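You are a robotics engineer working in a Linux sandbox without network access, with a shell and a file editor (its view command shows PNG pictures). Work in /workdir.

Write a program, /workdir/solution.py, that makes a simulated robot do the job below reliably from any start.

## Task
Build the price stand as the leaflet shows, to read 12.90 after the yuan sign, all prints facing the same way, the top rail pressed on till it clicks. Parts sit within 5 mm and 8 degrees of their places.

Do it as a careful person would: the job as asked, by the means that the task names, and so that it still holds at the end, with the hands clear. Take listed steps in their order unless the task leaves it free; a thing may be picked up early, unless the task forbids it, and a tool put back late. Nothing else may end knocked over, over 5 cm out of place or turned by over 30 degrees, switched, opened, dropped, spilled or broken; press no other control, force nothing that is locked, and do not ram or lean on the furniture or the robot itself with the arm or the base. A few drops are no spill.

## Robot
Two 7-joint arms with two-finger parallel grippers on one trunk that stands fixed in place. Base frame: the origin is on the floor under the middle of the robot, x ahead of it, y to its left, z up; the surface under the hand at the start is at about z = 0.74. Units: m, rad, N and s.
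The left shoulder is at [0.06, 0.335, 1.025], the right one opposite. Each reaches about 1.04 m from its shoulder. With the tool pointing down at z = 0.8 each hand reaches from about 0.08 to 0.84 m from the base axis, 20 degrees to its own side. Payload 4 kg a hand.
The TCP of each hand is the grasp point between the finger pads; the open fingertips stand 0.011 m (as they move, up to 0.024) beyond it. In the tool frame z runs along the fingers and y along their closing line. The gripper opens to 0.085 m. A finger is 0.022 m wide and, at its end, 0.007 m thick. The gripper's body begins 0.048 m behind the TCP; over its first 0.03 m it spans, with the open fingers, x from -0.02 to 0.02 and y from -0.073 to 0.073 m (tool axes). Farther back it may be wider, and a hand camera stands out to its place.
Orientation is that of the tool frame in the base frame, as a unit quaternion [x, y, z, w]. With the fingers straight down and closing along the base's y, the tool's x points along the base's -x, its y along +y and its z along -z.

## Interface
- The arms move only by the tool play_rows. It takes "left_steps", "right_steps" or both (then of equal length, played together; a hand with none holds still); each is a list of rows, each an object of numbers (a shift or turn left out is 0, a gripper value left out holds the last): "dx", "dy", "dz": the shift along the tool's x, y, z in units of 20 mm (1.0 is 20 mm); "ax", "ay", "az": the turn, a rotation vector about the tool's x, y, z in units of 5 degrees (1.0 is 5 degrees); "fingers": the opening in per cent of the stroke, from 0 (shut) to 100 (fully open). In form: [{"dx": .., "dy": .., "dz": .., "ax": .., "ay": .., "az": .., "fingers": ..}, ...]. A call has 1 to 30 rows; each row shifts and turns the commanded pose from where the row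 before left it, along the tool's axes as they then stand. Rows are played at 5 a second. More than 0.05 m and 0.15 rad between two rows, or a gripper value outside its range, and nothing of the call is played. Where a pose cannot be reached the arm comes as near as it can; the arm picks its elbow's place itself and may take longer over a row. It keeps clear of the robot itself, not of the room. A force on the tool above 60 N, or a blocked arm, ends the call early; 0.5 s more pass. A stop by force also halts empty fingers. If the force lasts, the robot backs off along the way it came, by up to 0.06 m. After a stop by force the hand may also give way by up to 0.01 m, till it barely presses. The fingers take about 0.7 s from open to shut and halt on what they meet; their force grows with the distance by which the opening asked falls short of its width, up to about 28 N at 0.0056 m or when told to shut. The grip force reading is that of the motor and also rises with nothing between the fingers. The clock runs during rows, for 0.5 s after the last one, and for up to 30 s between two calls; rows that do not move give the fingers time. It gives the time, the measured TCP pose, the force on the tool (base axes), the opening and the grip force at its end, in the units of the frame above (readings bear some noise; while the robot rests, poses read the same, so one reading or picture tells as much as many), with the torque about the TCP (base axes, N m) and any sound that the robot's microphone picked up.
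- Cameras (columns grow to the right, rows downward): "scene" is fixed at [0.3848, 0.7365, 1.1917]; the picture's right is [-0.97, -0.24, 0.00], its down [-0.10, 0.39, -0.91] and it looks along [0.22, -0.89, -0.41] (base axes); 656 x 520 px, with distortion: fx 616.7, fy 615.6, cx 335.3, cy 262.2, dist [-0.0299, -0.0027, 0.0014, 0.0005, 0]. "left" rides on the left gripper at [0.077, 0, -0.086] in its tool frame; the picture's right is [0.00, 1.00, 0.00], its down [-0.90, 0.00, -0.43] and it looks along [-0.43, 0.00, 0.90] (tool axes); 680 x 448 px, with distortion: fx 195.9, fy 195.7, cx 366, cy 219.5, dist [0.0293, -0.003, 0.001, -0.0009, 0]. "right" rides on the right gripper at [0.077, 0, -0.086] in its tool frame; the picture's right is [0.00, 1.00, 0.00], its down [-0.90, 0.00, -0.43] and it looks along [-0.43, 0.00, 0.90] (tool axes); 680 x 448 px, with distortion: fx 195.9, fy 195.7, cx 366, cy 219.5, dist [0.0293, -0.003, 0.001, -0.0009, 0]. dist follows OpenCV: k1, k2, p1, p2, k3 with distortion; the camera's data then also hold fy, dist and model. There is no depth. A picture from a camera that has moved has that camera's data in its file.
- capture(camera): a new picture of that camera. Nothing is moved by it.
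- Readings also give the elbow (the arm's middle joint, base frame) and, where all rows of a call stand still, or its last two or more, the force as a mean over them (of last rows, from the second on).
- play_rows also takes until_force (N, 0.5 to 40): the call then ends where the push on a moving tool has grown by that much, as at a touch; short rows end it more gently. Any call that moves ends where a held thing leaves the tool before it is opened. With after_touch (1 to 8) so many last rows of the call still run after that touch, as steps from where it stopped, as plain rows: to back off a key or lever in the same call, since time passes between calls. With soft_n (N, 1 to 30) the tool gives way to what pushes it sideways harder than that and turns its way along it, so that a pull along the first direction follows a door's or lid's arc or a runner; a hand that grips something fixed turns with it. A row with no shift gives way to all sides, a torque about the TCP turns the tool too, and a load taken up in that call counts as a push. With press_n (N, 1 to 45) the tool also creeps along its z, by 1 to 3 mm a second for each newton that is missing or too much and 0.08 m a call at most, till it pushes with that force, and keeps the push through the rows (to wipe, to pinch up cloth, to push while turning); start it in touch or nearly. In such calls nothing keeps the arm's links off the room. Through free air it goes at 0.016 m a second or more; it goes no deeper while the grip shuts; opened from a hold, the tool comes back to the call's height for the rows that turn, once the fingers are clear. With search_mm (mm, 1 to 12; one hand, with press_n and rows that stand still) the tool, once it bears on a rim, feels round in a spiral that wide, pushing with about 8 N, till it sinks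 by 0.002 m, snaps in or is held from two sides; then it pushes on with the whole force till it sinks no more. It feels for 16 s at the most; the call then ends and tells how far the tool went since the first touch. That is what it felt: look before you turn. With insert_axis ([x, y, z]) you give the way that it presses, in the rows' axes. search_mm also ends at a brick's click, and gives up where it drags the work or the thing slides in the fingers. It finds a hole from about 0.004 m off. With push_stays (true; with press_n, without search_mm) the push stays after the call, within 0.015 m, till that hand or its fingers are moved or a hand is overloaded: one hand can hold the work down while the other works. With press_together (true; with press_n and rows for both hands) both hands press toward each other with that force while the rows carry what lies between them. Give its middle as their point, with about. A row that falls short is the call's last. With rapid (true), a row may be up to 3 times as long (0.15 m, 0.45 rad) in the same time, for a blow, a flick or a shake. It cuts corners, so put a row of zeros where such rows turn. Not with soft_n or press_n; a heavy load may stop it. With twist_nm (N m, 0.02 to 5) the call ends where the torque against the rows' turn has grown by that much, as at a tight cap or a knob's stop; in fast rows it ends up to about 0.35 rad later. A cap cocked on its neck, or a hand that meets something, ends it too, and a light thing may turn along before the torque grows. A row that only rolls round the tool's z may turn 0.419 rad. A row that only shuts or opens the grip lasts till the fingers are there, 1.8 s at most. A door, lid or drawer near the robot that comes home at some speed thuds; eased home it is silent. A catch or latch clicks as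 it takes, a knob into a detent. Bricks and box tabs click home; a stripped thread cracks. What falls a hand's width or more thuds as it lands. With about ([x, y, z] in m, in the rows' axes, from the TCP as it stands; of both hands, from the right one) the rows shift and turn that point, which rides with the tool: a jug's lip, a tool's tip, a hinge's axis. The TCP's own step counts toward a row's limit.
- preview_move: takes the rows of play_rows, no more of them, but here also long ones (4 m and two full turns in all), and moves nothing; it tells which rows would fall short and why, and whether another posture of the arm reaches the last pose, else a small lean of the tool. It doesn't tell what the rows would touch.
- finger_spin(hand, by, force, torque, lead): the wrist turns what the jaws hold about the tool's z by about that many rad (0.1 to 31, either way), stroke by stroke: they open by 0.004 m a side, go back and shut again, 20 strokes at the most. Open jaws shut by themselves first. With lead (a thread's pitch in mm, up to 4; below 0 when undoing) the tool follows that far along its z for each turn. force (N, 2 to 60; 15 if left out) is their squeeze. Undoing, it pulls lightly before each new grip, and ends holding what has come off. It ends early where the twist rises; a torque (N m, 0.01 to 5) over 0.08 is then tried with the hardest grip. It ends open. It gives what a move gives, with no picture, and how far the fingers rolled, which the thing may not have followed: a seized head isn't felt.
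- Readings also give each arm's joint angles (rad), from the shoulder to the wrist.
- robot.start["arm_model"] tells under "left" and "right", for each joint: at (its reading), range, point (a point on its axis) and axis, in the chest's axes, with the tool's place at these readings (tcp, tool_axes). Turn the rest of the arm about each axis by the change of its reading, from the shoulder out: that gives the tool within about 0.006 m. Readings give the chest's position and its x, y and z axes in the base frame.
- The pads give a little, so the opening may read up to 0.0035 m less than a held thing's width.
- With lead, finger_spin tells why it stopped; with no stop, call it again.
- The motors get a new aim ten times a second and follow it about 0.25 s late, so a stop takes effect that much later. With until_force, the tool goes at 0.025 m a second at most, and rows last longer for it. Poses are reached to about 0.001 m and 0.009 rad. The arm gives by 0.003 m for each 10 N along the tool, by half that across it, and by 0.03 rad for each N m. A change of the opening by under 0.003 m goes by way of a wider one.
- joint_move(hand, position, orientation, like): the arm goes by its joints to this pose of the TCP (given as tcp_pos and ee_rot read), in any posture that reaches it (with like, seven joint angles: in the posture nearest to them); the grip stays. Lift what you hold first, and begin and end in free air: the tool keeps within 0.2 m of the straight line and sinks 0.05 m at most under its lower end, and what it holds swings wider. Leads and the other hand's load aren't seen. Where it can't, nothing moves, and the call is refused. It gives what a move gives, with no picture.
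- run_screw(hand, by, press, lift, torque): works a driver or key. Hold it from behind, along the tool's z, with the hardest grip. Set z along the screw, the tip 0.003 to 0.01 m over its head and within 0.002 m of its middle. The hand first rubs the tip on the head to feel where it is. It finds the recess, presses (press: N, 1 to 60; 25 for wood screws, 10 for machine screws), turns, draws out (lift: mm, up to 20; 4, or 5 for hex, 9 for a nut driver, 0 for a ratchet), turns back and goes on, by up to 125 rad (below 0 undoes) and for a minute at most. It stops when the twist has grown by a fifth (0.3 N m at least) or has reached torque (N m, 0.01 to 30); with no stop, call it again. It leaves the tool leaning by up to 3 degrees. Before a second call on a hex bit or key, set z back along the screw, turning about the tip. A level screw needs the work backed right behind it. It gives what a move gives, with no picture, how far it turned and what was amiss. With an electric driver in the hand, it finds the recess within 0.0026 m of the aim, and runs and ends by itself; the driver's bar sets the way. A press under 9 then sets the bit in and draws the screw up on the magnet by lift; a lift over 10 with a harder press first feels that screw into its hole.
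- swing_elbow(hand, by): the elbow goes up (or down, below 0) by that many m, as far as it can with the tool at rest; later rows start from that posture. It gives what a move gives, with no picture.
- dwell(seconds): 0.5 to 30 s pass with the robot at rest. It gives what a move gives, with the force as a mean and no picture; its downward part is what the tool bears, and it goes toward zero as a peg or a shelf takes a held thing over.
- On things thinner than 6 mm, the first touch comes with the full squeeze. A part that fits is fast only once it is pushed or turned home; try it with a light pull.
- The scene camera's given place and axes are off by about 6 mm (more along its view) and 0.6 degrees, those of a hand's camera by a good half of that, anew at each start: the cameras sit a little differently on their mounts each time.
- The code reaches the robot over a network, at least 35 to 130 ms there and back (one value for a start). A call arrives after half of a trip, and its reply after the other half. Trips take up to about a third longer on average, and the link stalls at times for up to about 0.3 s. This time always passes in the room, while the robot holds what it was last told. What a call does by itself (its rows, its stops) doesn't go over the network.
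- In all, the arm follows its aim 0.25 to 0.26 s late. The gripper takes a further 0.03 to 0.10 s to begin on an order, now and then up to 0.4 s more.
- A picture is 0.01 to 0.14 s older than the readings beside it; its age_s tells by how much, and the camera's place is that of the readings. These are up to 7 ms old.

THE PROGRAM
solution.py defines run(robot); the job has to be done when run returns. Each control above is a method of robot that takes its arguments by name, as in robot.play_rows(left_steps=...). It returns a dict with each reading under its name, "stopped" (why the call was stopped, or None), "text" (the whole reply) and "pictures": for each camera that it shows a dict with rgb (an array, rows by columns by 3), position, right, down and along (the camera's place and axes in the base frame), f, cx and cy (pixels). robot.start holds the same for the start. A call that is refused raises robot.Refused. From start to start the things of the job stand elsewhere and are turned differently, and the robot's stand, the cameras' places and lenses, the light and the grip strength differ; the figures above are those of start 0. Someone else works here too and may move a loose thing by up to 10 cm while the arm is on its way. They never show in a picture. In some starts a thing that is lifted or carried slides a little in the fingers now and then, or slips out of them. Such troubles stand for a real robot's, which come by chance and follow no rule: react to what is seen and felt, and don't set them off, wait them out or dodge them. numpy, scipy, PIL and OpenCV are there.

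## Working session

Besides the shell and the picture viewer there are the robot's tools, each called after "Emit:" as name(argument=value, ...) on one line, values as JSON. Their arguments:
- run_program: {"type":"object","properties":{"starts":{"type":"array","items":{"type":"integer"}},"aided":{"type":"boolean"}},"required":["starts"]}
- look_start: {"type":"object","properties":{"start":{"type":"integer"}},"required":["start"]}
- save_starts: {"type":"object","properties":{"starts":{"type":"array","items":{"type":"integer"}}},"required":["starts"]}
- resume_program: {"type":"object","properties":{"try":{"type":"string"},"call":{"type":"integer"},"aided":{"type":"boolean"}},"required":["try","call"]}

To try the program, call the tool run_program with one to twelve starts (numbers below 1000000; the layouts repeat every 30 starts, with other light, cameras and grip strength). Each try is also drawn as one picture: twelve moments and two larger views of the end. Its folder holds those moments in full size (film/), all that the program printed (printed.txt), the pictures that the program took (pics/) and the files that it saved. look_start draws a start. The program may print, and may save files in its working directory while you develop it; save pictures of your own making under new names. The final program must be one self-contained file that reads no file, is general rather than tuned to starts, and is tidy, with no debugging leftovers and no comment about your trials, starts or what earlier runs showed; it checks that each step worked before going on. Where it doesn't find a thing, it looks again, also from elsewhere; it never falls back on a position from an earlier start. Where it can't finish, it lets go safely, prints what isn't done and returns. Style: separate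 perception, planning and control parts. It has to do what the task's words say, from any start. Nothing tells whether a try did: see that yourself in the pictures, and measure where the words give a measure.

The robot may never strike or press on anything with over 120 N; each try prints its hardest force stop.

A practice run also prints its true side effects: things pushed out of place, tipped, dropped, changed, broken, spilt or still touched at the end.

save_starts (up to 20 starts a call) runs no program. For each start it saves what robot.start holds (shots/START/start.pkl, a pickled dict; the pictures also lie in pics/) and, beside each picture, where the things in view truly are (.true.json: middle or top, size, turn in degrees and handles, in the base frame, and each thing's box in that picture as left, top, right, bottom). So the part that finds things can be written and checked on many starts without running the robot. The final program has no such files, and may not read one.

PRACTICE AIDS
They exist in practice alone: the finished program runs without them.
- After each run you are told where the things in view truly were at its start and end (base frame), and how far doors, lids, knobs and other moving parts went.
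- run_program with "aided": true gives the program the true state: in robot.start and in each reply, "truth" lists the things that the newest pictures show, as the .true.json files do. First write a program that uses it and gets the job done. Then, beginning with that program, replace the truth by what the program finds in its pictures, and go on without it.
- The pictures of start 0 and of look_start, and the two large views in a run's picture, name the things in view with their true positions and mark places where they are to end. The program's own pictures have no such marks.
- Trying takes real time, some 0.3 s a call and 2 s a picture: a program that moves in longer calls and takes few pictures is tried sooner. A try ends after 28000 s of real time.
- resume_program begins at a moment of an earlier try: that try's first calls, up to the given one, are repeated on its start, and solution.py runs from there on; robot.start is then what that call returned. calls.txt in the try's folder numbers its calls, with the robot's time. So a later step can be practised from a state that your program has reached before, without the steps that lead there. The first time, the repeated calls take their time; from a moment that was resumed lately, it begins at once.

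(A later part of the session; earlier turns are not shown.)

```bash
cd /workdir; sed -n 1,330p src/3_perception.py
```

```text
# ======================================================================================
# Perception
#
# A part is first found roughly by its colour in several views. Its outline is then fitted
# to the edges in the pictures, and its print tells which way round it is.
# ======================================================================================

HUES = {"red": (0, 1), "yellow": (1, 2), "vivid": (0, 2)}  # the stronger and weaker channel
ALIKE = {"red": ("red", "vivid"), "yellow": ("yellow", "vivid"), "vivid": tuple(HUES)}
RESTS = (EYE, FACE_UP, turn("y", 90))
FLOORS = (TABLE, RACK, TABLE + 18 * MM)  # on which a part may come to lie
TABLE_AREA = (0.22, 0.95, -0.55, 0.45)
LOOSE_PARTS = {"foot": (X, Y), "top rail": (X,)}  # and the ways in which a slide shows least
SURE = 0.35  # the support from which a fit is believed


def slack(x, y, z, round_x, round_y, round_z):
    """How unsure a pose is along (mm) and round (degrees) its own axes."""
    return np.r_[np.array([x, y, z]) * MM, np.radians([round_x, round_y, round_z])]


STANDING = slack(10, 10, 0.5, 1, 0.3, 5)
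SEATED = slack(1, 1, 3, 2, 1, 1)
LOOSE = slack(10, 10, 10, 10, 10, 10)
ERROR_SLACK = {"arm": slack(1.5, 1.5, 1, 0.01, 0.01, 0.1), "camera": slack(3, 3, 3, 0.4, 0.4, 0.4)}


def level(rgb, look):
    """A measure that grows evenly with the share of a pixel that has the look."""
    if look in HUES:
        return 0.45 * rgb[..., HUES[look][0]] - rgb[..., HUES[look][1]]
    return np.minimum(rgb[..., 0], rgb[..., 1] + 0.1) if look == "light" else -rgb.mean(-1)


def strength(rgb, look):
    """The same measure, freed from how well the spot is lit."""
    if look in HUES:
        strong, weak = (rgb[..., channel] for channel in HUES[look])
        return 3 * (strong - weak) / (strong + weak + 0.15)
    return 2 * np.log(abs(level(rgb, look)) + 0.3) * (1 if look == "light" else -1)


def sample(image, pixels):
    """The image's values at an array of pixel places with two leading axes."""
    return cv2.remap(image, pixels.astype(np.float32), None, cv2.INTER_LINEAR)


@dataclass
class Hand:
    side: str
    chain: Chain
    angles: np.ndarray = None
    pose: np.ndarray = None
    opening: float = 0.0
    load: str = None
    grip: Grip = None
    setbacks: int = 0  # since it took hold of its load


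class Scene:
    """What is known: where the parts and hands are, and what else stands on the table."""

    def __init__(self):
        self.poses = {}
        self.lost = {}  # the last poses of parts that have to be found again
        self.rests = {}  # the poses in which parts stood before they were gripped
        self.leads = {}  # how clearly it was seen which way round a part is
        self.seated = []
        self.fixtures = {}
        self.hands = {}
        self.errors = {(side, what): EYE for side in SIDE for what in ("arm", "camera")}

    @property
    def floor(self):
        """The height under which there may be things that aren't known."""
        return TABLE if len(self.poses) == len(KINDS) else TABLE + 0.1

    def body(self, name):
        return KINDS[name].body, self.poses[name]

    def middle(self, name):
        return carry(self.poses[name], KINDS[name].body.middle)

    def is_oriented(self, name):
        return self.leads.get(name, np.inf) > 0.4

    def bodies(self, but=(), changed=None):
        """The body, pose and look of the parts and fixtures."""
        poses = self.poses | (changed or {})
        parts = [(KINDS[n].body, pose, KINDS[n].look) for n, pose in poses.items() if n not in but]
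        fixed = [(*f, "light" if n == "leaflet" else None) for n, f in self.fixtures.items() if n not in but]
        return parts + fixed

    def seat(self, name):
        """Where a part is to end."""
        taker, place = SEATS[name]
        return (self.lost | self.poses)[taker] @ place

    def nearest_seat(self, name, pose):
        """A part's seat, turned as near to a pose as the part's shape allows."""
        seats = [self.seat(name) @ twin for twin in KINDS[name].twins]
        return min(seats, key=lambda seat: gap(seat, pose)[1])

    def seating(self, name):
        """Whether a part is "home" in its seat, stands "high" in it, or is "out" of it."""
        pose = self.aligned(name, self.poses[name])
        error = carry(inv(self.seat(name)), pose[:3, 3])
        if norm(error[:2]) > 4 * MM or gap(self.seat(name), pose)[1] > 8 or error[2] < -5 * MM:
            return "out"
        tilt = abs(pose[2, 0] - self.seat(name)[2, 0]) * KINDS[name].body.high[0]
        if error[2] < 3.5 * MM and error[2] + tilt < 4.5 * MM:
            return "home"
        return "high" if error[2] < KINDS[name].depth - 2.5 * MM else "out"

    def aligned(self, name, pose):
        """The same place of a part, in the axes that are most like those of its seat."""
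        return pose @ inv(self.nearest_seat(name, pose)) @ self.seat(name)

    def move(self, name, pose):
        """Sets a part's pose; what is seated on it goes along."""
        before = self.lost.pop(name) if name in self.lost else self.poses[name]
        if name in self.seated and name in SEATS:
            pose, before = self.aligned(name, pose), self.aligned(name, before)
        self.poses[name] = pose
        for other in self.seated:
            if other in SEATS and SEATS[other][0] == name and other in self.poses:
                self.move(other, pose @ inv(before) @ self.poses[other])

    def forget(self, name):
        """Notes that a part is no longer where it was."""
        if name in self.poses:
            self.lost[name] = self.poses.pop(name)


class View:
    """One picture of a hand's camera, with the hands as they stood."""

    def __init__(self, side, picture, hands, scene):
        self.side, self.scene = side, scene
        self.readings = hands
        self.focal = float(picture["f"]), float(picture.get("fy", picture["f"]))
        self.centre = float(picture["cx"]), float(picture["cy"])
        self.dist = [float(value) for value in picture.get("dist", np.zeros(5))]
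        self.size = picture["rgb"].shape[1::-1]
        rgb = picture["rgb"].astype(np.float32)
        self.rgb = rgb / self._table_colour(rgb)
        self._evidence = {}

    @staticmethod
    def _table_colour(rgb):
        pixels = rgb[: len(rgb) // 2 : 3, ::3].reshape(-1, 3)
        pale = pixels[np.ptp(pixels, axis=1) < 0.3 * pixels.max(1)]
        return np.percentile(pale if len(pale) else pixels, 80, axis=0).astype(np.float32) + 1

    @property
    def hands(self):
        errors = self.scene.errors
        return [(body, errors[s, "arm"] @ pose, "dark") for s, (body, pose) in self.readings.items()]

    @property
    def pose(self):
        errors, tool = self.scene.errors, self.readings[self.side][1]
        return errors[self.side, "arm"] @ tool @ MOUNT @ errors[self.side, "camera"]

    def project(self, points, border=2):
        """The pixels of points, their depths, and whether they are in the picture."""
        pose = self.pose
        local = pose[:3, :3].T @ points.reshape(-1, 3).T - (pose[:3, 3] @ pose[:3, :3])[:, None]
        x, y, depth = local.astype(np.float32).reshape(3, *points.shape[:-1])
        x, y = x / np.maximum(depth, MM), y / np.maximum(depth, MM)
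        (k1, k2, p1, p2, _), (width, height) = self.dist, self.size
        r2 = np.minimum(x * x + y * y, 6)
        gain = 1 + r2 * (k1 + r2 * k2) + 2 * p1 * y + 2 * p2 * x
        u = (x * gain + p2 * r2) * self.focal[0] + self.centre[0]
        v = (y * gain + p1 * r2) * self.focal[1] + self.centre[1]
        inside = (u > border) & (v > border) & (u < width - border) & (v < height - border)
        return np.stack([u, v], -1), depth, inside & (depth > 0.01) & (r2 < 6)

    def evidence(self, look):
        """For each pixel, how surely (0 to 1) it has the look."""
        if look not in self._evidence:
            if look == "light":
                value = level(self.rgb, look)
                ground = cv2.morphologyEx(value, cv2.MORPH_OPEN, np.ones((61, 61), np.uint8))
                value = (value / np.maximum(ground, 0.95) - 1.05) / 0.15
            elif look == "dark":
                value = (0.62 - self.rgb.max(-1)) / 0.14
            else:
                value = (strength(self.rgb, look) - 0.35) / 0.4
            value = np.clip(value, 0, 1)
            if look in ("yellow", "vivid"):
                value = cv2.morphologyEx(value, cv2.MORPH_CLOSE, np.ones((5, 5), np.uint8))
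            self._evidence[look] = cv2.GaussianBlur(cv2.dilate(value, None), (0, 0), 1)
        return self._evidence[look]

    def screen(self, look, bodies):
        """For each pixel, the depth behind which known things hide or mimic the look."""
        limit = np.full(self.size[::-1], 9.0, np.float32)
        patches = []
        for body, pose, own_look in bodies + self.hands:
            lens_outside = (body.planes_at(pose) @ self.pose[:, 3] > 0).any(1)
            for lattice in carry(pose, body.lattices[lens_outside]) if own_look else ():
                pixels, depth, inside = self.project(lattice, border=-150)
                if inside.sum() > 2:
                    mimic = own_look in ALIKE.get(look, (look,))
                    patches.append((0.0 if mimic else float(depth[inside].max()), pixels[inside]))
        for depth, pixels in sorted(patches, key=lambda patch: -patch[0]):
            cv2.fillConvexPoly(limit, cv2.convexHull(pixels.round().astype(np.int32)), depth)
        return cv2.erode(limit, np.ones((5, 5), np.uint8))


class ColourField:
    """How well the views agree that something with a look is at a point."""

    def __init__(self, look, views, bodies):
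        self.layers = [(view, view.evidence(look), view.screen(look, bodies)) for view in views]

    def __call__(self, points):
        total = seen = 0.0
        for view, evidence, screen in self.layers:
            pixels, depth, inside = view.project(points)
            inside &= depth < sample(screen, pixels)
            total, seen = total + inside * sample(evidence, pixels), seen + inside
        return total / np.maximum(seen + 0.1, 1.6)


def probes(kind, rest, rng, count=56):
    """A part laid on the origin, points that then show its look, and points in free air."""
    body = kind.body
    corners = carry(rest, body.corners.reshape(-1, 3))
    low, high = corners.min(0), corners.max(0)
    laid = shift(*-(low + high)[:2] / 2, -low[2]) @ rest
    half = (high - low) / 2 + [14 * MM, 14 * MM, 0]
    points = rng.uniform(-half * [1, 1, 0], half * [1, 1, 2], (10000, 3))
    if kind.look == "light":
        points[:, 2] = (high - low)[2] - 0.5 * MM
    away = body.distance(carry(inv(laid), points))
    beside = np.isinf(first_hit(body.planes_at(laid), 10 * Z, points - 10 * Z))
    air = beside & (away > 4 * MM) & (away < 14 * MM)
    return laid, points[away < 0][:count], points[air][:count]


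def search(kind, views, bodies, area, count, fallen=False):
    """The likeliest rough poses of a part within an area (x0, x1, y0, y1)."""
    rng = np.random.default_rng(0)
    field = ColourField(kind.look, views, bodies)
    found = []
    for rest in RESTS if fallen else RESTS[:1]:
        laid, solid, air = probes(kind, rest, rng)
        points = np.r_[solid, air]

        def rate(states):
            turns = Rotation.from_euler("xyz", states[:, 3:]).as_matrix()
            values = field(points @ turns.transpose(0, 2, 1) + states[:, None, :3])
            inside, outside = np.hsplit(values, [len(solid)])
            return (inside**2).mean(1) - (outside**6).mean(1) - 0.3 * norm(states[:, 3:5], axis=1)

        states = seed_states(field, solid, area, FLOORS if fallen else kind.floors, rng)
        size = norm(solid[:, :2], axis=1).max()
        steps = slack(10, 10, 3 * fallen, 8 * fallen, 8 * fallen, 0.55 / max(size, 0.02))
        states, scores = climb(rate, states, steps, size, 3 * count + 12, rng)
        for state, score in zip(states, scores):
            pose = frame(Rotation.from_euler("xyz", state[3:]).as_matrix(), state[:3])
            found.append((score, pose @ laid))
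    found.sort(key=lambda pair: -pair[0])
    poses = np.array([pose for score, pose in found if score > 0.1]).reshape(-1, 4, 4)
    return list(poses[apart(footprints(kind.body, poses), 0.015, count)])


def footprints(body, poses):
    """For poses of a body, numbers that are alike where it fills about the same room."""
    axes = poses[:, :3, :3] * (body.high - body.low) / 2
    extents = axes @ axes.transpose(0, 2, 1) / body.radius / 2
    return np.c_[(poses @ shift(*body.middle))[:, :3, 3], extents.reshape(-1, 9)]


def seed_states(field, solid, area, floors, rng, tries=60000, count=2000):
    """Random places and headings that put some point of the part on its colour."""
    anchors = solid[rng.integers(len(solid), size=tries)]
    spots = np.c_[rng.uniform(area[::2], area[1::2], (tries, 2)), rng.choice(floors, tries)]
    values = field((spots + anchors * Z).reshape(-1, 100, 3)).ravel() ** 4 + 1e-9
    picks = rng.choice(tries, count, p=values / values.sum())
    angles = np.c_[np.zeros((count, 2)), rng.uniform(-np.pi, np.pi, count)]
    places = spots[picks] - Rotation.from_rotvec(angles).apply(anchors[picks] * (X + Y))
    return np.c_[places, angles]


def climb(rate, states, steps, size, count, rng, brood=24):
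    """Improves the best few states that lie apart by ever smaller random steps."""
    states = states[np.argsort(-rate(states))]
    turns = size / 3 * np.c_[np.cos(2 * states[:, 5]), np.sin(2 * states[:, 5])]
    states = states[apart(np.c_[states[:, :2], turns], 0.015, count)]
    for scale in np.geomspace(1, 0.12, 12):
        moves = rng.normal(size=(len(states), brood, 6)) * steps * scale
        moves[:, 0] = 0
        trials = states[:, None] + moves
        trials[..., 2] = np.maximum(trials[..., 2], TABLE)
        scores = rate(trials.reshape(-1, 6)).reshape(len(states), brood)
        states = trials[np.arange(len(states)), scores.argmax(1)]
    return states, scores.max(1)


def apart(points, distance, count):
    """The numbers of the first points that keep a distance from each other."""
    free, kept = np.ones(len(points), bool), []
    while free.any() and len(kept) < count:
        kept.append(free.argmax())
        free &= norm(points - points[kept[-1]], axis=1) > distance
    return kept


def outline(view, kind, pose, others):
    """Visible edge points of a part, their directions, their outward normals, and whether
    the part is sure to have more of its look there than what lies beside it."""
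    body, eye, axes = kind.body, view.pose[:3, 3], pose[:3, :3].T
    points, along = carry(pose, body.points), body.along @ axes
    one, two = body.one @ axes, body.two @ axes
    shown = [dot(face, points - eye) < 0 for face in (one, two)]
    top = [seen & (face[:, 2] > 0.7) for seen, face in zip(shown, (one, two))]
    bright = (top[0] != top[1]) & (kind.look == "light")
    outward = np.where(np.where(bright, top[0], shown[0])[:, None], two, one)
    out = unit(np.cross(along, points - eye))
    out *= np.sign(dot(out, outward))[:, None]
    points = points + kind.bevel * (out - one - two) * (shown[0] != shown[1])[:, None]
    keep = np.flatnonzero(((shown[0] != shown[1]) | bright) & view.project(points)[2])
    if len(keep):
        sight = points[keep] - eye
        step = out[keep] * norm(sight, axis=1, keepdims=True) / view.focal[0]
        planes, beside = body.planes_at(pose), sight + kind.bevel * out[keep]
        hits = [first_hit(planes, eye, beside + k * step) for k in (0.5, 2.5)]
```

```bash
cd /workdir; sed -n 331,659p src/3_perception.py
```

```text
        clear = np.isinf(hits).all(0) | bright[keep]
        for planes, look in in_the_way(others + view.hands, eye, sight):
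            limit = np.inf if look in ALIKE.get(kind.look, (kind.look,)) else 1.0
            clear &= first_hit(planes, eye, sight - 1.5 * step) >= 1.0
            clear &= first_hit(planes, eye, sight + 2.5 * step) >= limit
        keep = keep[clear]
    return points[keep], along[keep], out[keep], bright[keep] | (kind.look != "light")


def in_the_way(bodies, eye, sight):
    """The planes and the look of those bodies near which some line of sight passes."""
    middles = np.array([pose[:3, :3] @ body.middle + pose[:3, 3] for body, pose, _ in bodies]) - eye
    misses = dot(middles, middles) - np.maximum(middles @ unit(sight).T, 0).max(1) ** 2
    near = [entry for entry, miss in zip(bodies, misses) if miss < (entry[0].radius + 5 * MM) ** 2]
    return [(body.planes_at(pose), look) for body, pose, look in near]


def match_edges(view, kind, pose, others, reach):
    """Looks for the outline's edges within reach pixels. Gives the points, their normals in
    pixels per metre, the offsets in pixels (nan where there is no edge) and their weights."""
    points, along, out, sure = outline(view, kind, pose, others)
    pixels, _, inside = view.project(points, border=reach + 4)
    if not inside.any():
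        return np.empty((0, 3)), np.empty((0, 3)), np.empty(0), np.empty(0)
    points, along, out, sure, pixels = (a[inside] for a in (points, along, out, sure, pixels))
    tangent, across = ((view.project(points + 3e-4 * a)[0] - pixels) / 3e-4 for a in (along, out))
    weights = np.minimum(norm(tangent, axis=1) * 2.5 * MM / 3, 1)
    tangent = unit(tangent)
    normal = tangent[:, ::-1] * [1, -1]
    normal *= np.sign(dot(normal, across))[:, None]
    steps = np.arange(-reach - 2.5, reach + 2.6, 0.5)
    line = pixels[:, None] + steps[:, None] * normal[:, None]
    rgb = sum(sample(view.rgb, line + k * tangent[:, None]) for k in (-0.7, 0, 0.7)) / 3
    values = strength(rgb, kind.look)
    drops, places = values[:, 3:-7] - values[:, 7:-3], steps[5:-5]
    rated = np.where(sure[:, None], drops, abs(drops)) * np.exp(-0.35 * (places / reach) ** 2)
    drop = drops[np.arange(len(drops)), rated.argmax(1)]
    peak = offsets = places[rated.argmax(1)]
    slopes = np.maximum(-np.diff(level(rgb, kind.look)) * np.sign(drop)[:, None], 0) + 1e-6
    for _ in range(3):
        window = slopes * np.exp(-0.5 * ((steps[1:] - 0.25 - offsets[:, None]) / 1.2) ** 2)
        offsets = window @ (steps[1:] - 0.25) / window.sum(1)
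    least = 0.2 if kind.look in HUES else 0.08
    good = (np.where(sure, drop, abs(drop)) > least) & (abs(offsets - peak) < 1.3)
    return points, out * dot(normal, across)[:, None], np.where(good, offsets, np.nan), weights


def leverage(pose, points, normals):
    """How the offsets change as a pose shifts and turns in its own axes."""
    local = normals @ pose[:3, :3]
    return np.c_[local, np.cross(carry(inv(pose), points), local)]


def fit(scene, views, guesses, reaches, calibrate=False):
    """Fits parts, given as name: (pose, slack), to the views; with calibrate, the cameras'
    mounts too. Gives the parts' poses."""
    unknown = dict(guesses)
    if calibrate:
        unknown |= {key: (EYE, ERROR_SLACK[key[1]]) for key in scene.errors}
    now = {name: scene.errors.get(name, pose) for name, (pose, _) in unknown.items()}
    block = {name: slice(6 * k, 6 * k + 6) for k, name in enumerate(unknown)}
    prior = np.concatenate([loose for _, loose in unknown.values()]) ** -2
    for reach in reaches:
        poses, rows = {name: now[name] for name in guesses}, []
        for name, view in itertools.product(guesses, views):
            others = scene.bodies(but=[name], changed=poses)
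            points, normals, offsets, weights = match_edges(view, KINDS[name], now[name], others, reach)
            slope = np.zeros((len(points), len(prior)))
            slope[:, block[name]] = leverage(now[name], points, normals)
            if calibrate:
                slope[:, block[view.side, "arm"]] = -leverage(EYE, points, normals)
                slope[:, block[view.side, "camera"]] = -leverage(view.pose, points, normals)
            rows.append(np.c_[slope, offsets, weights][np.isfinite(offsets)])
        rows = np.concatenate(rows)
        slope, offsets, weights = rows[:, :-2], rows[:, -2], rows[:, -1]
        drift = np.concatenate([untwist(inv(unknown[name][0]) @ now[name]) for name in unknown])
        step = np.zeros(len(prior))
        for scale in (0.6, 0.3, 0.2, 0.2):
            trust = slope.T * weights / (1 + ((offsets - slope @ step) / (scale * reach)) ** 2)
            step = np.linalg.solve(trust @ slope + np.diag(prior), trust @ offsets - prior * drift)
        now = {name: now[name] @ twist(step[block[name]]) for name in unknown}
        scene.errors |= {key: now[key] for key in scene.errors if calibrate}
    return {name: now[name] for name in guesses}


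def tally(scene, views, name, pose, coarse=1):
    """How much of a part's outline lies on edges in the views, and how much is in sight."""
    hit, total, others = 0.0, 0.0, scene.bodies(but=[name])
    for view in views:
        _, normals, offsets, weights = match_edges(view, KINDS[name], pose, others, 2 * coarse)
        blur = coarse * np.hypot(0.55, 0.6 * MM * norm(normals, axis=1))
        hit += weights @ np.exp(-0.5 * np.nan_to_num(offsets / blur, nan=9) ** 2)
        total += weights.sum()
    return hit, total


def support(scene, views, name, pose, coarse=1):
    """The share of a part's outline that lies on edges; low if little of it is in sight."""
    hit, total = tally(scene, views, name, pose, coarse)
    return hit / (total + 8)


def surplus(scene, views, name, pose, coarse=1):
    """By how much the outline that lies on edges outweighs that which doesn't."""
    hit, total = tally(scene, views, name, pose, coarse)
    return hit - total / 2


def slid(scene, views, name, pose):
    """A loose part's pose, shifted along one of its sides if its ends then fit clearly better."""
    if name not in LOOSE_PARTS:
        return pose
    steps = itertools.product(LOOSE_PARTS[name], np.arange(-0.11, 0.11, 0.005))
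    poses = [pose @ shift(*axis * step) for axis, step in steps if abs(step) > 6 * MM]
    rated = [surplus(scene, views, name, other, 2) for other in poses]
    better = max(rated) > max(surplus(scene, views, name, pose, 2), 0) + 3
    return poses[np.argmax(rated)] if better else pose


def is_gone(scene, views, name, pose):
    """Whether too little of the outline that should be in sight is seen."""
    hit, total = tally(scene, views, name, pose)
    return hit < (0.15 if KINDS[name].look == "light" else SURE) * total - 3


def is_there(scene, views, name, pose):
    """Whether enough of a part's outline is seen; the sides of light parts show faintly."""
    return support(scene, views, name, pose) > (0.44 if KINDS[name].look == "light" else 0.55)


def print_match(scene, views, kind, pose, but):
    """How much better a part's prints explain the views than blank faces would; each
    well-seen view adds about 1 if they are there and about -1 if not."""
    total = 0.0
    for view, mark in itertools.product(views, kind.prints):
        points, eye = carry(pose, mark.points), view.pose[:3, 3]
        facing = -dot(unit(points.mean(0) - eye), pose[:3, :3] @ mark.normal)
        pixels, _, seen = view.project(points)
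        if facing < 0.2 or not seen.any():
            continue
        for planes, _ in in_the_way(scene.bodies(but=[but]) + view.hands, eye, points - eye):
            seen &= first_hit(planes, eye, points - eye) > 1
        if seen.mean() > 0.4:
            values = strength(sample(view.rgb, pixels[None, seen])[0], mark.look)
            ink = mark.ink[seen] - mark.ink[seen].mean()
            if ink.std() > 0.3 * mark.ink.std() and ink @ values > 0:
                likeness = np.corrcoef(ink, values)[0, 1]
                depth = min(ink @ values / (ink @ ink), 1)
                total += 3 * facing * seen.mean() * likeness**2 * depth
            total -= 0.4 * facing * seen.mean()
    return total


def ranked_fits(scene, views, name, guesses, loose, coarse=1):
    """The poses to which some guesses lead, each with its support, the best first."""
    reaches = coarse * np.array([6, 4, 2.5, 2])
    poses = [fit(scene, views, {name: (guess, loose)}, reaches)[name] for guess in guesses]
    rated = [(pose, support(scene, views, name, pose, coarse)) for pose in poses]
    return sorted(rated, key=lambda pair: -pair[1])


def best_fit(scene, views, name, guesses, loose):
    return next(iter(ranked_fits(scene, views, name, guesses, loose)), (None, 0.0))


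def locate(scene, views, name, guesses, area):
    """Where a part may be, however it lies, each pose with its support; the best first."""
    may_lie = name != "foot"
    found = search(KINDS[name], views, scene.bodies(), area, 4, may_lie)
    loose = LOOSE if may_lie else resting_slack(name, EYE)
    return ranked_fits(scene, views, name, guesses + found, loose)


def sunk(body, pose):
    """How much deeper a body would be in the table than an error of sight explains."""
    return max(0.0, TABLE - 3 * MM - carry(pose, body.corners)[..., 2].min())


def right_way_round(scene, views, name, pose, before=EYE, trust=0.0, upright=False):
    """Of a pose and its half turns, the one that the outline and the print speak for, and
    its lead over the next. With some trust, the part is still turned as it was before."""
    kind, rated = KINDS[name], []
    for flip in turned_over(kind.waist or kind.body.middle[2])[: 2 if upright or name == "foot" else 4]:
        if not any(np.allclose(flip, seen @ twin) for _, _, seen in rated for twin in kind.twins):
            turned, share = best_fit(scene, views, name, [pose @ flip], resting_slack(name, pose))
            score = 10 * share + print_match(scene, views, kind, turned, name)
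            score += trust * (gap(before, turned)[1] < 60) - sunk(kind.body, turned) / (2 * MM)
            rated.append((score, turned, flip))
    rated.sort(key=lambda entry: -entry[0])
    return rated[0][1], rated[0][0] - rated[1][0] if len(rated) > 1 else np.inf


def unmoved(scene, views, name, pose):
    """If a part found at a pose just stands where it was gripped, that pose, turned as it
    was; else None."""
    rest, middle = scene.rests.get(name), KINDS[name].body.middle
    if rest is None or not scene.is_oriented(name):
        return None
    again, share = best_fit(scene, views, name, [rest], resting_slack(name, rest))
    near = norm(carry(again, middle) - carry(pose, middle)) < 8 * MM and gap(again, rest)[1] < 10
    return again if near and share > support(scene, views, name, pose) - 0.1 else None


def is_upright(pose):
    return pose[2, 2] > 0.99


def resting_slack(name, pose):
    if name == "foot":
        return slack(10, 10, 0.5, 0.05, 0.05, 5)
    if name == "top rail" and is_upright(pose):
        return slack(10, 10, 2, 1, 1, 5)
    return STANDING if is_upright(pose) else slack(3, 3, 3, 3, 3, 3)


def read_tiles(scene, views):
    """Renames and turns the tiles after the figures on them. Gives the names of those for
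    which another reading is nearly as good."""
    names, flips = list(TILES), (EYE, turn("z", 180))
    poses = np.array([scene.poses[name] @ flips for name in names])
    scores = np.zeros((len(names), len(names), 2))
    for row, column, flip in np.ndindex(scores.shape):
        kind, pose = TILES[names[column]], poses[row, flip]
        scores[row, column, flip] = print_match(scene, views, kind, pose, names[row])
    rows, columns = linear_sum_assignment(-scores.max(2))
    chosen = scores[rows, columns]
    scene.poses |= zip([names[column] for column in columns], poses[rows, chosen.argmax(1)])
    losses = chosen.max(1)[:, None] - scores.max(2)[:, columns]
    leads = np.minimum(np.ptp(chosen, axis=1), (losses + losses.T + np.eye(len(names))).min(1))
    return [names[column] for column in columns[leads < 0.25]]


def take_stock(scene, views):
    """Finds all the parts in views of the whole table, and the cameras' errors with them.
    Gives the names of those that aren't surely found."""
    scene.poses, scene.fixtures = {}, {}
    groups = (["foot"], ["cassette"], list(TILES), ["star"], ["top rail"], ["name plate"], ["pole"])
    for names in groups:
        name, rough = names[0], "cassette" not in scene.poses
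        kind, loose = KINDS[name], resting_slack(name, EYE)
        found = search(kind, views, scene.bodies(), stock_area(scene, name), len(names) + 5)
        rated = ranked_fits(scene, views, name, found, loose, 2 if rough else 1)
        poses = np.array([pose for pose, _ in rated]).reshape(-1, 4, 4)
        scene.poses |= zip(names, poses[apart(poses[:, :3, 3], 0.03, len(names))])
        if names[-1] not in scene.poses:
            return [name for name in KINDS if name not in scene.poses]
        if rough or name in TILES:
            _refit_all(scene, views, (8, 5, 3) if rough else (3, 2))
        if name not in TILES:
            turned = right_way_round(scene, views, name, scene.poses[name], upright=True)
            scene.poses[name], scene.leads[name] = turned
        _add_fixtures(scene)
        if name == "top rail":
            scene.fixtures["leaflet"] = find_leaflet(scene, views)
    _refit_all(scene, views, (3, 2))
    unsure = read_tiles(scene, views)
    _add_fixtures(scene)
    return unsure + [name for name in KINDS if not is_there(scene, views, name, scene.poses[name])]


def find_leaflet(scene, views):
    """The leaflet's body and pose, from where the views agree on its coloured drawings."""
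    field, bench = ColourField("vivid", views, scene.bodies()), scene.fixtures["wall"][1]
    along, up = np.mgrid[-0.42:0.42:0.008, 0.02:0.24:0.008]
    points = np.stack([0.45 * up, along, 0.89 * up], -1)
    places = itertools.product(np.arange(-0.04, 0.2, 0.008), range(-12, 13, 4))
    poses = [bench @ shift(x, -0.25) @ turn("z", yaw) for x, yaw in places]
    amounts = np.array([(field(carry(pose, points)) ** 4).sum(1).cumsum() for pose in poses])
    best = amounts[:, -1].argmax()
    ends = np.interp(np.array([0.03, 0.97]) * amounts[best, -1], amounts[best], along[:, 0])
    return leaflet_body(*ends / MM + [-30, 85]), poses[best]


def stock_area(scene, name):
    """Where a part is to be looked for at first."""
    if name in TILES:
        x, y, _ = scene.poses["cassette"][:3, 3]
        return TABLE_AREA[0], x + 0.05, TABLE_AREA[2], y - 0.15
    if name in HOLDERS:
        rack, pose = scene.fixtures["right rack" if name == "star" else "left rack"]
        return np.sort(carry(pose, [rack.low, rack.high])[:, :2].T).ravel()
    return TABLE_AREA


def stood(name, pose):
    """A pose set level and at the height at which the part stands at first."""
    if len(KINDS[name].floors) > 1:
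        return pose
    return shift(*pose[:2, 3], KINDS[name].floors[0]) @ turn("z", heading(pose[:3, 0]))


def _add_fixtures(scene):
    if TILES.keys() <= scene.poses.keys():
        scene.fixtures |= bench_fixtures(scene.poses["cassette"], [scene.poses[n] for n in TILES])
    for name in HOLDERS.keys() & scene.poses.keys():
        scene.fixtures[f"holder of {name}"] = HOLDERS[name], scene.poses[name]


def _refit_all(scene, views, reaches):
    """Fits all the parts found so far, and the cameras."""
    _add_fixtures(scene)
    guesses = {n: (stood(n, pose), resting_slack(n, EYE)) for n, pose in scene.poses.items()}
    scene.poses |= fit(scene, views, guesses, reaches, calibrate=True)


def measure_load(scene, views, hand, anew=True):
    """Finds how a held part now sits between the fingers; anew, also if it has slid or swung
    far. Gives the fit's support."""
    name, axes = hand.load, abs(hand.grip.pose[:3, :3])
    loose = (slack(2, 0.3, 3, 0.5, 1.5, 0.7).reshape(2, 3) @ axes.T).ravel()
    down, last = -hand.pose[2, :3] * [1, 0, 1], inv(hand.grip.pose)
    moves, expected = [EYE], hand.pose @ last
    if anew:
        moves += [shift(*down * depth * MM) for depth in (-12, -6, 6, 12, 19)]
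        moves += [about(15 * MM * Z, turn("y", angle)) for angle in (-30, -18, -8, 8, 18, 30)]
        last = inv(hand.pose) @ slid(scene, views, name, expected)

    def merit(pose):
        distance, angle = gap(pose, expected)
        return surplus(scene, views, name, pose) - min(distance / (2 * MM), 3) - min(angle / 2, 4)

    fits = ranked_fits(scene, views, name, hand.pose @ np.array(moves) @ last, loose)
    pose, share = max(fits, key=lambda pair: merit(pair[0]))
    if share > SURE:
        scene.poses[name] = pose
        hand.grip = replace(hand.grip, pose=inv(pose) @ hand.pose)
    return share
```

```bash
cd /workdir; cat src/6_job.py
```

```text
# ======================================================================================
# The job
# ======================================================================================

STEPS = ("foot", *SEATS)
PRICE_TILES = [name for name in STEPS if name in TILES]


class Scout:
    """Takes the cameras to where they are needed, and keeps the scene true to what they see."""

    def __init__(self, rig):
        self.rig, self.scene, self.arms = rig, rig.scene, rig.arms
        self.posts = {}  # for each hand, from where it last watched the stand

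    def survey(self, second_round):
        """Views of the whole table by both hands, as far as they can get to their poses."""
        views = []
        for side, arm in self.arms.items():
            arm.other.park()
            for pose in survey_poses(side, second_round):
                with suppress(Setback):
                    if not arm.hand.load and arm.go(pose, STROKE):
                        views += self.rig.look(arm)
        return views

    def look_round(self, target, distance, count, but=()):
        """Views of a point from several sides, by the nearer hand as far as it can."""
        free = [arm for arm in self.arms.values() if not arm.hand.load]
        free.sort(key=lambda arm: norm(arm.pose[:3, 3] - target) - 2 * SIDE[arm.side] * target[1])
        views = []
        for arm in [arm for arm in free for _ in range(count)]:
            merit = fresh_angle(views, target)
            with suppress(Setback):
                arm.go_first(viewpoints(self.scene, arm.hand, target, distance, merit, but), opening=0)
                views += self.rig.look(arm)
            if len(views) == count:
                break
        return views

    def find_everything(self):
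        scene, views = self.scene, self.survey(False)
        for attempt in range(3):
            missing = take_stock(scene, views)
            for arm in self.arms.values():
                arm.update()
            if not missing:
                return
            views += self.survey(True) if attempt == 0 else []
            for name in [name for name in missing if name in scene.poses][:3]:
                views += self.look_round(scene.middle(name), 0.2, 2, but=[name])
        raise Setback(f"not found: {', '.join(missing)}")

    def find_again(self, name):
        """Looks for a part that fell or was moved: near its last place, then everywhere."""
        scene, kind, last = self.scene, KINDS[name], self.scene.lost[name]
        for arm in self.arms.values():
            if arm.hand.load:
                arm.park()
        near = np.r_[carry(last, kind.body.middle)[:2], TABLE + 0.03]
        area = np.repeat(near[:2], 2) + [-0.3, 0.3, -0.3, 0.3]
        usual = [last] + ([scene.seat(name)] if is_in_turn(scene, name) else [])
        usual += [scene.fixtures[f"holder of {name}"][1]] if name in HOLDERS else []
        views, tried = [], []
        for attempt in range(3):
            views += self.survey(attempt == 2) if attempt else self.look_round(near, 0.27, 3)
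            found = locate(scene, views, name, usual, TABLE_AREA if attempt else area)
            for pose, share in found[:2]:
                middle = carry(pose, kind.body.middle)
                if share > 0.25 and all(norm(middle - other) > 0.01 for other in tried):
                    tried.append(middle)
                    if self.study(name, pose):
                        return
        raise Setback(f"the {name} isn't to be seen")

    def find_lost(self):
        for name in sorted(self.scene.lost, key=list(KINDS).index):
            self.find_again(name)

    def study(self, name, rough):
        """Looks closely at where a part seems to be. Says whether it is there."""
        scene, kind = self.scene, KINDS[name]
        before = (scene.lost | scene.poses)[name]
        scene.move(name, rough)
        middle = scene.middle(name)
        views = self.look_round(middle, 0.14 + 0.7 * kind.body.radius, 3, but=[name])
        scene.forget(name)
        area = np.repeat(middle[:2], 2) + [-0.08, 0.08, -0.08, 0.08]
        pose, _ = locate(scene, views, name, [rough], area)[0]
        if (same := unmoved(scene, views, name, pose)) is not None:
            pose, lead = same, np.inf
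        else:
            pose, lead = right_way_round(scene, views, name, pose, before, trust=name == "foot")
        if support(scene, views, name, pose) < 0.5:
            scene.move(name, before)
            scene.forget(name)
            return False
        scene.move(name, pose)
        scene.leads[name] = lead
        return True

    def confirm(self, views, name, loose, anew=False):
        """Refits a part at rest; if it has moved, it counts as lost."""
        scene, before = self.scene, self.scene.poses[name]
        guess = slid(scene, views, name, before) if anew else before
        pose, share = best_fit(scene, views, name, [guess], loose)
        distance, angle = gap(pose, before)
        if share < SURE and name in scene.seated[1:] and not is_gone(scene, views, name, before):
            return
        if share < SURE or distance > 5 * MM or angle > 6:
            scene.forget(name)
            raise Setback(f"the {name} isn't where it was")
        scene.move(name, pose)

    def check_seat(self, views, name):
        """Finds where a part has come to rest that was left in its seat."""
        scene = self.scene
        guesses = [scene.poses[name], scene.nearest_seat(name, scene.poses[name])]
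        pose, share = best_fit(scene, views, name, guesses, SEATED)
        if share < SURE:
            scene.forget(name)
            raise Setback(f"the {name} isn't to be seen in its seat")
        scene.move(name, pose)

    def inspect(self):
        """Looks round the finished stand. Gives the parts that are seen not to be in place."""
        scene, amiss = self.scene, []
        views = self.look_round(scene.middle("cassette"), 0.25, 3, but=KINDS)
        for name in STEPS:
            loose = resting_slack(name, EYE) if name == "foot" else SEATED
            scene.move(name, best_fit(scene, views, name, [scene.poses[name]], loose)[0])
            gone = is_gone(scene, views, name, scene.poses[name])
            if gone or (name in SEATS and scene.seating(name) == "out"):
                amiss.append(name)
        return amiss

    def watch_stand(self, arm):
        """Puts a hand where its camera sees the stand while the other works on it."""
        post = inv(self.scene.poses["foot"]) @ arm.pose
        if arm.side not in self.posts or gap(post, self.posts[arm.side])[0] > 0.015:
            arm.go_first(watch_posts(self.scene, arm.hand), opening=0)
            self.posts[arm.side] = inv(self.scene.poses["foot"]) @ arm.pose

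    def show(self, arm):
        """Shows the held part's hidden face to the other camera, to see which way up it is."""
        scene, hand, name = self.scene, arm.hand, arm.hand.load
        arm.go_first(showings(scene, hand))
        facing = 8 * arm.pose[:3, 2]
        poses = viewpoints(scene, arm.other.hand, scene.middle(name), 0.19, lambda ways: ways @ facing, [name])
        arm.other.go_first(poses, opening=0)
        views = self.rig.look(arm, arm.other)
        measure_load(scene, views, hand)
        pose = scene.poses[name]
        pose, scene.leads[name] = right_way_round(scene, views, name, pose, pose, scene.leads[name])
        hand.grip = replace(hand.grip, pose=inv(pose) @ arm.pose)
        arm.update()
        arm.other.park()


class Builder:
    """Goes through the leaflet's steps."""

    def __init__(self, robot):
        self.scene = Scene()
        self.rig = Rig(robot, self.scene)
        self.scout = Scout(self.rig)
        self.arms = self.rig.arms
        self.tamps = dict.fromkeys(SEATS, 0)
        self.misses = {name: [] for name in KINDS}  # tool poses at which a grip has failed
        self.dragged = {name: [] for name in KINDS}  # directions in which a part was drawn
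        self.pulls = 0

    # ---- Handling ----

    def holder_of(self, name):
        return next((arm for arm in self.arms.values() if arm.hand.load == name), None)

    def is_latched(self, name):
        return name == "top rail" and self.rig.heard_click

    def take_hold(self, name, extra=lambda tool: 0.0):
        """Grips a part at rest, if it can be in another way than those that have failed. Gives
        the arm that holds it and the grasp."""
        scene, misses = self.scene, self.misses[name]

        def doubt(tool):
            return extra(tool) + sum(norm(tool - miss) < 0.5 for miss in misses)

        for number, grasp in zip(range(8), grasps(scene, name, doubt)):
            arm, tool = self.arms[grasp.side], grasp.tool(scene.poses[name])
            seats = is_in_turn(scene, name) and seat_options(scene, arm.side, name, grasp.grip)
            if seats and number == 0:
                self.scout.watch_stand(arm.other)
            else:
                arm.other.park()
            if arm.go_past(tool @ shift(z=-grasp.approach), grasp.opening):
                break
        else:
            misses.append(EYE)
            scene.forget(name)
            raise Setback(f"there is no free grip on the {name}")
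        try:
            loose = 0.3 * resting_slack(name, scene.poses[name])
            self.scout.confirm(self.rig.look(arm), name, loose, anew=True)
            arm.close_on(name, grasp)
        except Setback:
            misses.append(tool)
            scene.forget(name)
            raise
        misses.clear()
        return arm, grasp

    def pick_up(self, name):
        arm, grasp = self.take_hold(name)
        if grasp.approach > 1.2 * APPROACH:
            arm.back_off(grasp.approach, step=0.008)
        else:
            arm.lift(30 * MM)
        return arm

    def drag(self, name):
        """Draws a part that can't be gripped into the open. Says whether there was a way."""
        scene = self.scene
        for side, tool, way, back in itertools.islice(drags(scene, name, self.dragged[name]), 6):
            arm = self.arms[side]
            arm.other.park()
            if arm.go_past(tool @ shift(z=-back), opening=0):
                self.misses[name].clear()
                self.dragged[name].append(unit(way))
                scene.move(name, shift(*way) @ scene.poses[name])
                scene.forget(name)
                if not arm.follow([tool @ shift(z=-15 * MM)], until_force=3):
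                    arm.follow([tool @ shift(z=5 * MM)], step=0.002, until_force=2)
                    arm.wipe(4, way)
                arm.back_off(back)
                return True
        return False

    def set_down(self, arm, zones):
        """Puts the held part on the open table."""
        name, stands = arm.hand.load, can_stand(self.scene, arm.hand.load)
        arm.other.park()
        places = free_places(self.scene, arm.hand, zones)
        tool = arm.go_first(places, lambda tool: shift(z=HOVER) @ tool)
        arm.follow([shift(z=-4 * MM) @ tool], step=0.002, until_force=3)
        arm.let_go()
        if not stands:
            self.scene.forget(name)

    def hand_over(self, giver):
        """Passes a part held by its edges to the other hand, which takes it by the top."""
        scene, name, taker = self.scene, giver.hand.load, giver.other
        taker.park()
        if not scene.is_oriented(name):
            self.scout.show(giver)
        _, grasp = giver.go_first(meetings(scene, giver.hand), lambda meeting: meeting[0])
        waits = [grasp.tool(scene.poses[name]) @ shift(z=-back) for back in (0.08, 0.1, 0.12)]
        if not any(taker.go(wait, grasp.opening) for wait in waits):
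            raise Setback("the hands can't meet", taker)
        measure_load(scene, self.rig.look(giver, taker), giver.hand)
        taker.follow([grasp.tool(scene.poses[name]) @ shift(z=-APPROACH)], step=0.015)
        measure_load(scene, self.rig.look(giver, taker), giver.hand)
        taker.close_on(name, grasp)
        giver.let_go(8 * MM)
        giver.back_off(30 * MM)
        giver.park()

    def line_up(self, arm):
        """Brings the held part just over its seat, by both cameras. Gives the seat's turn."""
        scene, hand, name = self.scene, arm.hand, arm.hand.load
        twins = [twin for _, twin in seat_options(scene, arm.side, name, hand.grip)]
        twin = arm.go_first(twins, lambda twin: over_seat(scene, hand, twin, HOVER))
        self.scout.watch_stand(arm.other)
        for attempt in range(4):
            views = self.rig.look(arm, arm.other)
            self.scout.confirm(views, "foot", slack(2, 2, 0.5, 0.05, 0.05, 1), anew=attempt == 0)
            if SEATS[name][0] != "foot":
                self.scout.confirm(views, SEATS[name][0], slack(0.5, 0.5, 0.5, 0.5, 0.3, 1))
            measure_load(scene, views, hand, anew=attempt == 0)
            goal = over_seat(scene, hand, twin, 5 * MM)
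            error, angle = (arm.pose - goal)[:3, 3], gap(arm.pose, goal)[1]
            if angle > 7 or norm(error[:2]) > 15 * MM:
                raise Setback(f"the {name} has shifted in the fingers")
            if norm(error[:2]) < 0.8 * MM and abs(error[2]) < 3 * MM and angle < 1:
                break
            arm.settle(goal)
        return twin

    def insert(self, arm):
        """Pushes the held part into its seat and lets go of it."""
        scene, hand, name = self.scene, arm.hand, arm.hand.load
        kind, twin = KINDS[name], self.line_up(arm)
        mouth = over_seat(scene, hand, twin, 0)
        if arm.follow([shift(z=-5 * MM) @ mouth], step=0.002, until_force=4):
            arm.press(5, 6, soft_n=2)
        if arm.pose[2, 3] > mouth[2, 3] - 3 * MM:
            arm.press(kind.push, 5, search_mm=4)
        arm.press(kind.push, int(8 + 300 * kind.depth), soft_n=2)
        if scene.seating(name) == "out":
            measure_load(scene, self.rig.look(arm, arm.other), hand, anew=False)
        if scene.seating(name) == "out" and not self.is_latched(name):
            arm.lift(15 * MM)
            raise Setback(f"the {name} didn't go in")
        arm.let_go()
        self.scout.check_seat(self.rig.look(arm, arm.other), name)

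    def tamp(self, name):
        """Presses a part that stands in its seat home with the shut fingertips."""
        scene, kind = self.scene, KINDS[name]
        self.tamps[name] += 1
        side, tool = tamping_pose(scene, name)
        arm = self.arms[side]
        self.scout.watch_stand(arm.other)
        arm.go_first([shift(z=0.02) @ tool], opening=0)
        arm.settle(shift(z=4 * MM) @ tool)
        arm.follow([shift(z=-3 * MM) @ tool], step=0.002, until_force=3)
        arm.press(kind.push * (1 + self.tamps[name] / 2), 15, soft_n=2)
        arm.back_off(APPROACH)
        self.scout.check_seat(self.rig.look(arm, arm.other), name)

    # ---- Steps ----

    def place_foot(self):
        """Works toward a free foot where both hands can build on it. Says whether it is so."""
        scene = self.scene
        way = pull_to_site(scene) if self.pulls < 3 and "pole" not in scene.seated else np.zeros(3)
        zones = building_zones(scene.poses["foot"], way)
        arm = self.holder_of("top rail")
        if "cassette" not in scene.seated and (arm or room([scene.body("top rail")], zones) < 5 * MM):
            self.set_down(arm or self.pick_up("top rail"), zones)
        elif way.any():
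            arm, _ = self.take_hold("foot", lambda tool: -2 * abs(tool[:3, 1] @ unit(way)))
            self.pulls += 1
            centred = np.array([np.clip(way[0], -abs(way[1]), abs(way[1])), way[1], 0])
            foot, stops = scene.poses["foot"], [shift(*step) @ arm.pose for step in (centred, way)]
            arm.follow(stops, step=0.005, until_force=28)
            arm.let_go(20 * MM)
            drawn, scene.poses["foot"] = stood("foot", scene.poses["foot"]), foot
            if not self.scout.study("foot", drawn):
                raise Setback("the foot isn't where it was drawn to")
        else:
            return True
        return False

    def fit_part(self, name):
        """Takes a part one stage nearer to its seat. Says whether it is seated."""
        scene, arm = self.scene, self.holder_of(name)
        if arm is None:
            state = scene.seating(name)
            silent = name == "top rail" and not self.is_latched(name)
            if state != "out" and (state == "high" or silent) and self.tamps[name] < 2:
                self.tamp(name)
                return False
            if state == "home" or self.is_latched(name):
                return True
            if is_upright(scene.poses[name]) and not scene.is_oriented(name):
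                if not self.scout.study(name, scene.poses[name]):
                    raise Setback(f"the {name} isn't where it was")
            awkward = len(self.misses[name]) > 2 or not any(grasps(scene, name))
            if awkward and self.drag(name):
                return False
            arm, self.tamps[name] = self.pick_up(name), 0
        hopeful = arm.hand.setbacks < 4
        if hopeful and seat_options(scene, arm.side, name, arm.hand.grip):
            self.insert(arm)
        elif hopeful and not can_stand(scene, name) and any(meetings(scene, arm.hand)):
            self.hand_over(arm)
        else:
            self.set_down(arm, building_zones(scene.poses["foot"], np.zeros(3)))
        return False

    def do_step(self, name):
        """Works on one of the leaflet's steps until it is done."""
        scene, reasons = self.scene, ["too many tries"]
        for _ in range(24):
            try:
                self.scout.find_lost()
                if self.place_foot() and (name == "foot" or self.fit_part(name)):
                    scene.seated.append(name)
                    scene.move(name, scene.poses[name])
                    return
            except Setback as setback:
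                self.recover(setback)
                reasons.append(str(setback))
                if reasons[-5:] == 5 * reasons[-1:]:
                    break
        raise Setback(f"{name}: {reasons[-1]}")

    def recover(self, setback):
        """Lets things come to rest after a setback, and frees an arm that is stuck."""
        for hand in self.scene.hands.values():
            hand.setbacks += 1
        with suppress(Setback):
            self.rig.call("dwell", seconds=1)
            if setback.stuck:
                setback.stuck.free_itself()

    def set_price(self):
        """Puts the tiles in. One that is out of reach waits till the others have made room."""
        for name in PRICE_TILES:
            try:
                self.do_step(name)
            except Setback:
                if self.holder_of(name):
                    raise
                self.scout.find_lost()
        for name in [name for name in PRICE_TILES if name not in self.scene.seated]:
            self.misses[name].clear()
            self.do_step(name)

    def build(self):
        for arm in self.arms.values():
            arm.home()
        self.scout.find_everything()
        for name in ("foot", "name plate", "pole", "cassette"):
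            self.do_step(name)
        self.set_price()
        self.rig.heard_click = False
        for name in ("top rail", "star"):
            self.do_step(name)
        for name in self.scout.inspect():
            self.scene.seated.remove(name)
            if name not in ("name plate", "star"):
                raise Setback(f"the {name} has left its seat")
            self.scene.forget(name)
            self.do_step(name)
        if not self.is_latched("top rail"):
            raise Setback("the top rail wasn't heard to click")

    def stand_down(self):
        """Puts down what is still held and takes the hands away."""
        for arm in self.arms.values():
            with suppress(Setback):
                if arm.hand.load:
                    self.set_down(arm, [])
            with suppress(Setback):
                arm.park()


def run(robot):
    builder = Builder(robot)
    try:
        builder.build()
        print("The price stand is built.")
    except Setback as setback:
        left = [name for name in STEPS if name not in builder.scene.seated]
        print(f"Stopped ({setback}). Not done: {', '.join(left) or 'the last check'}.")
    finally:
        builder.stand_down()
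```

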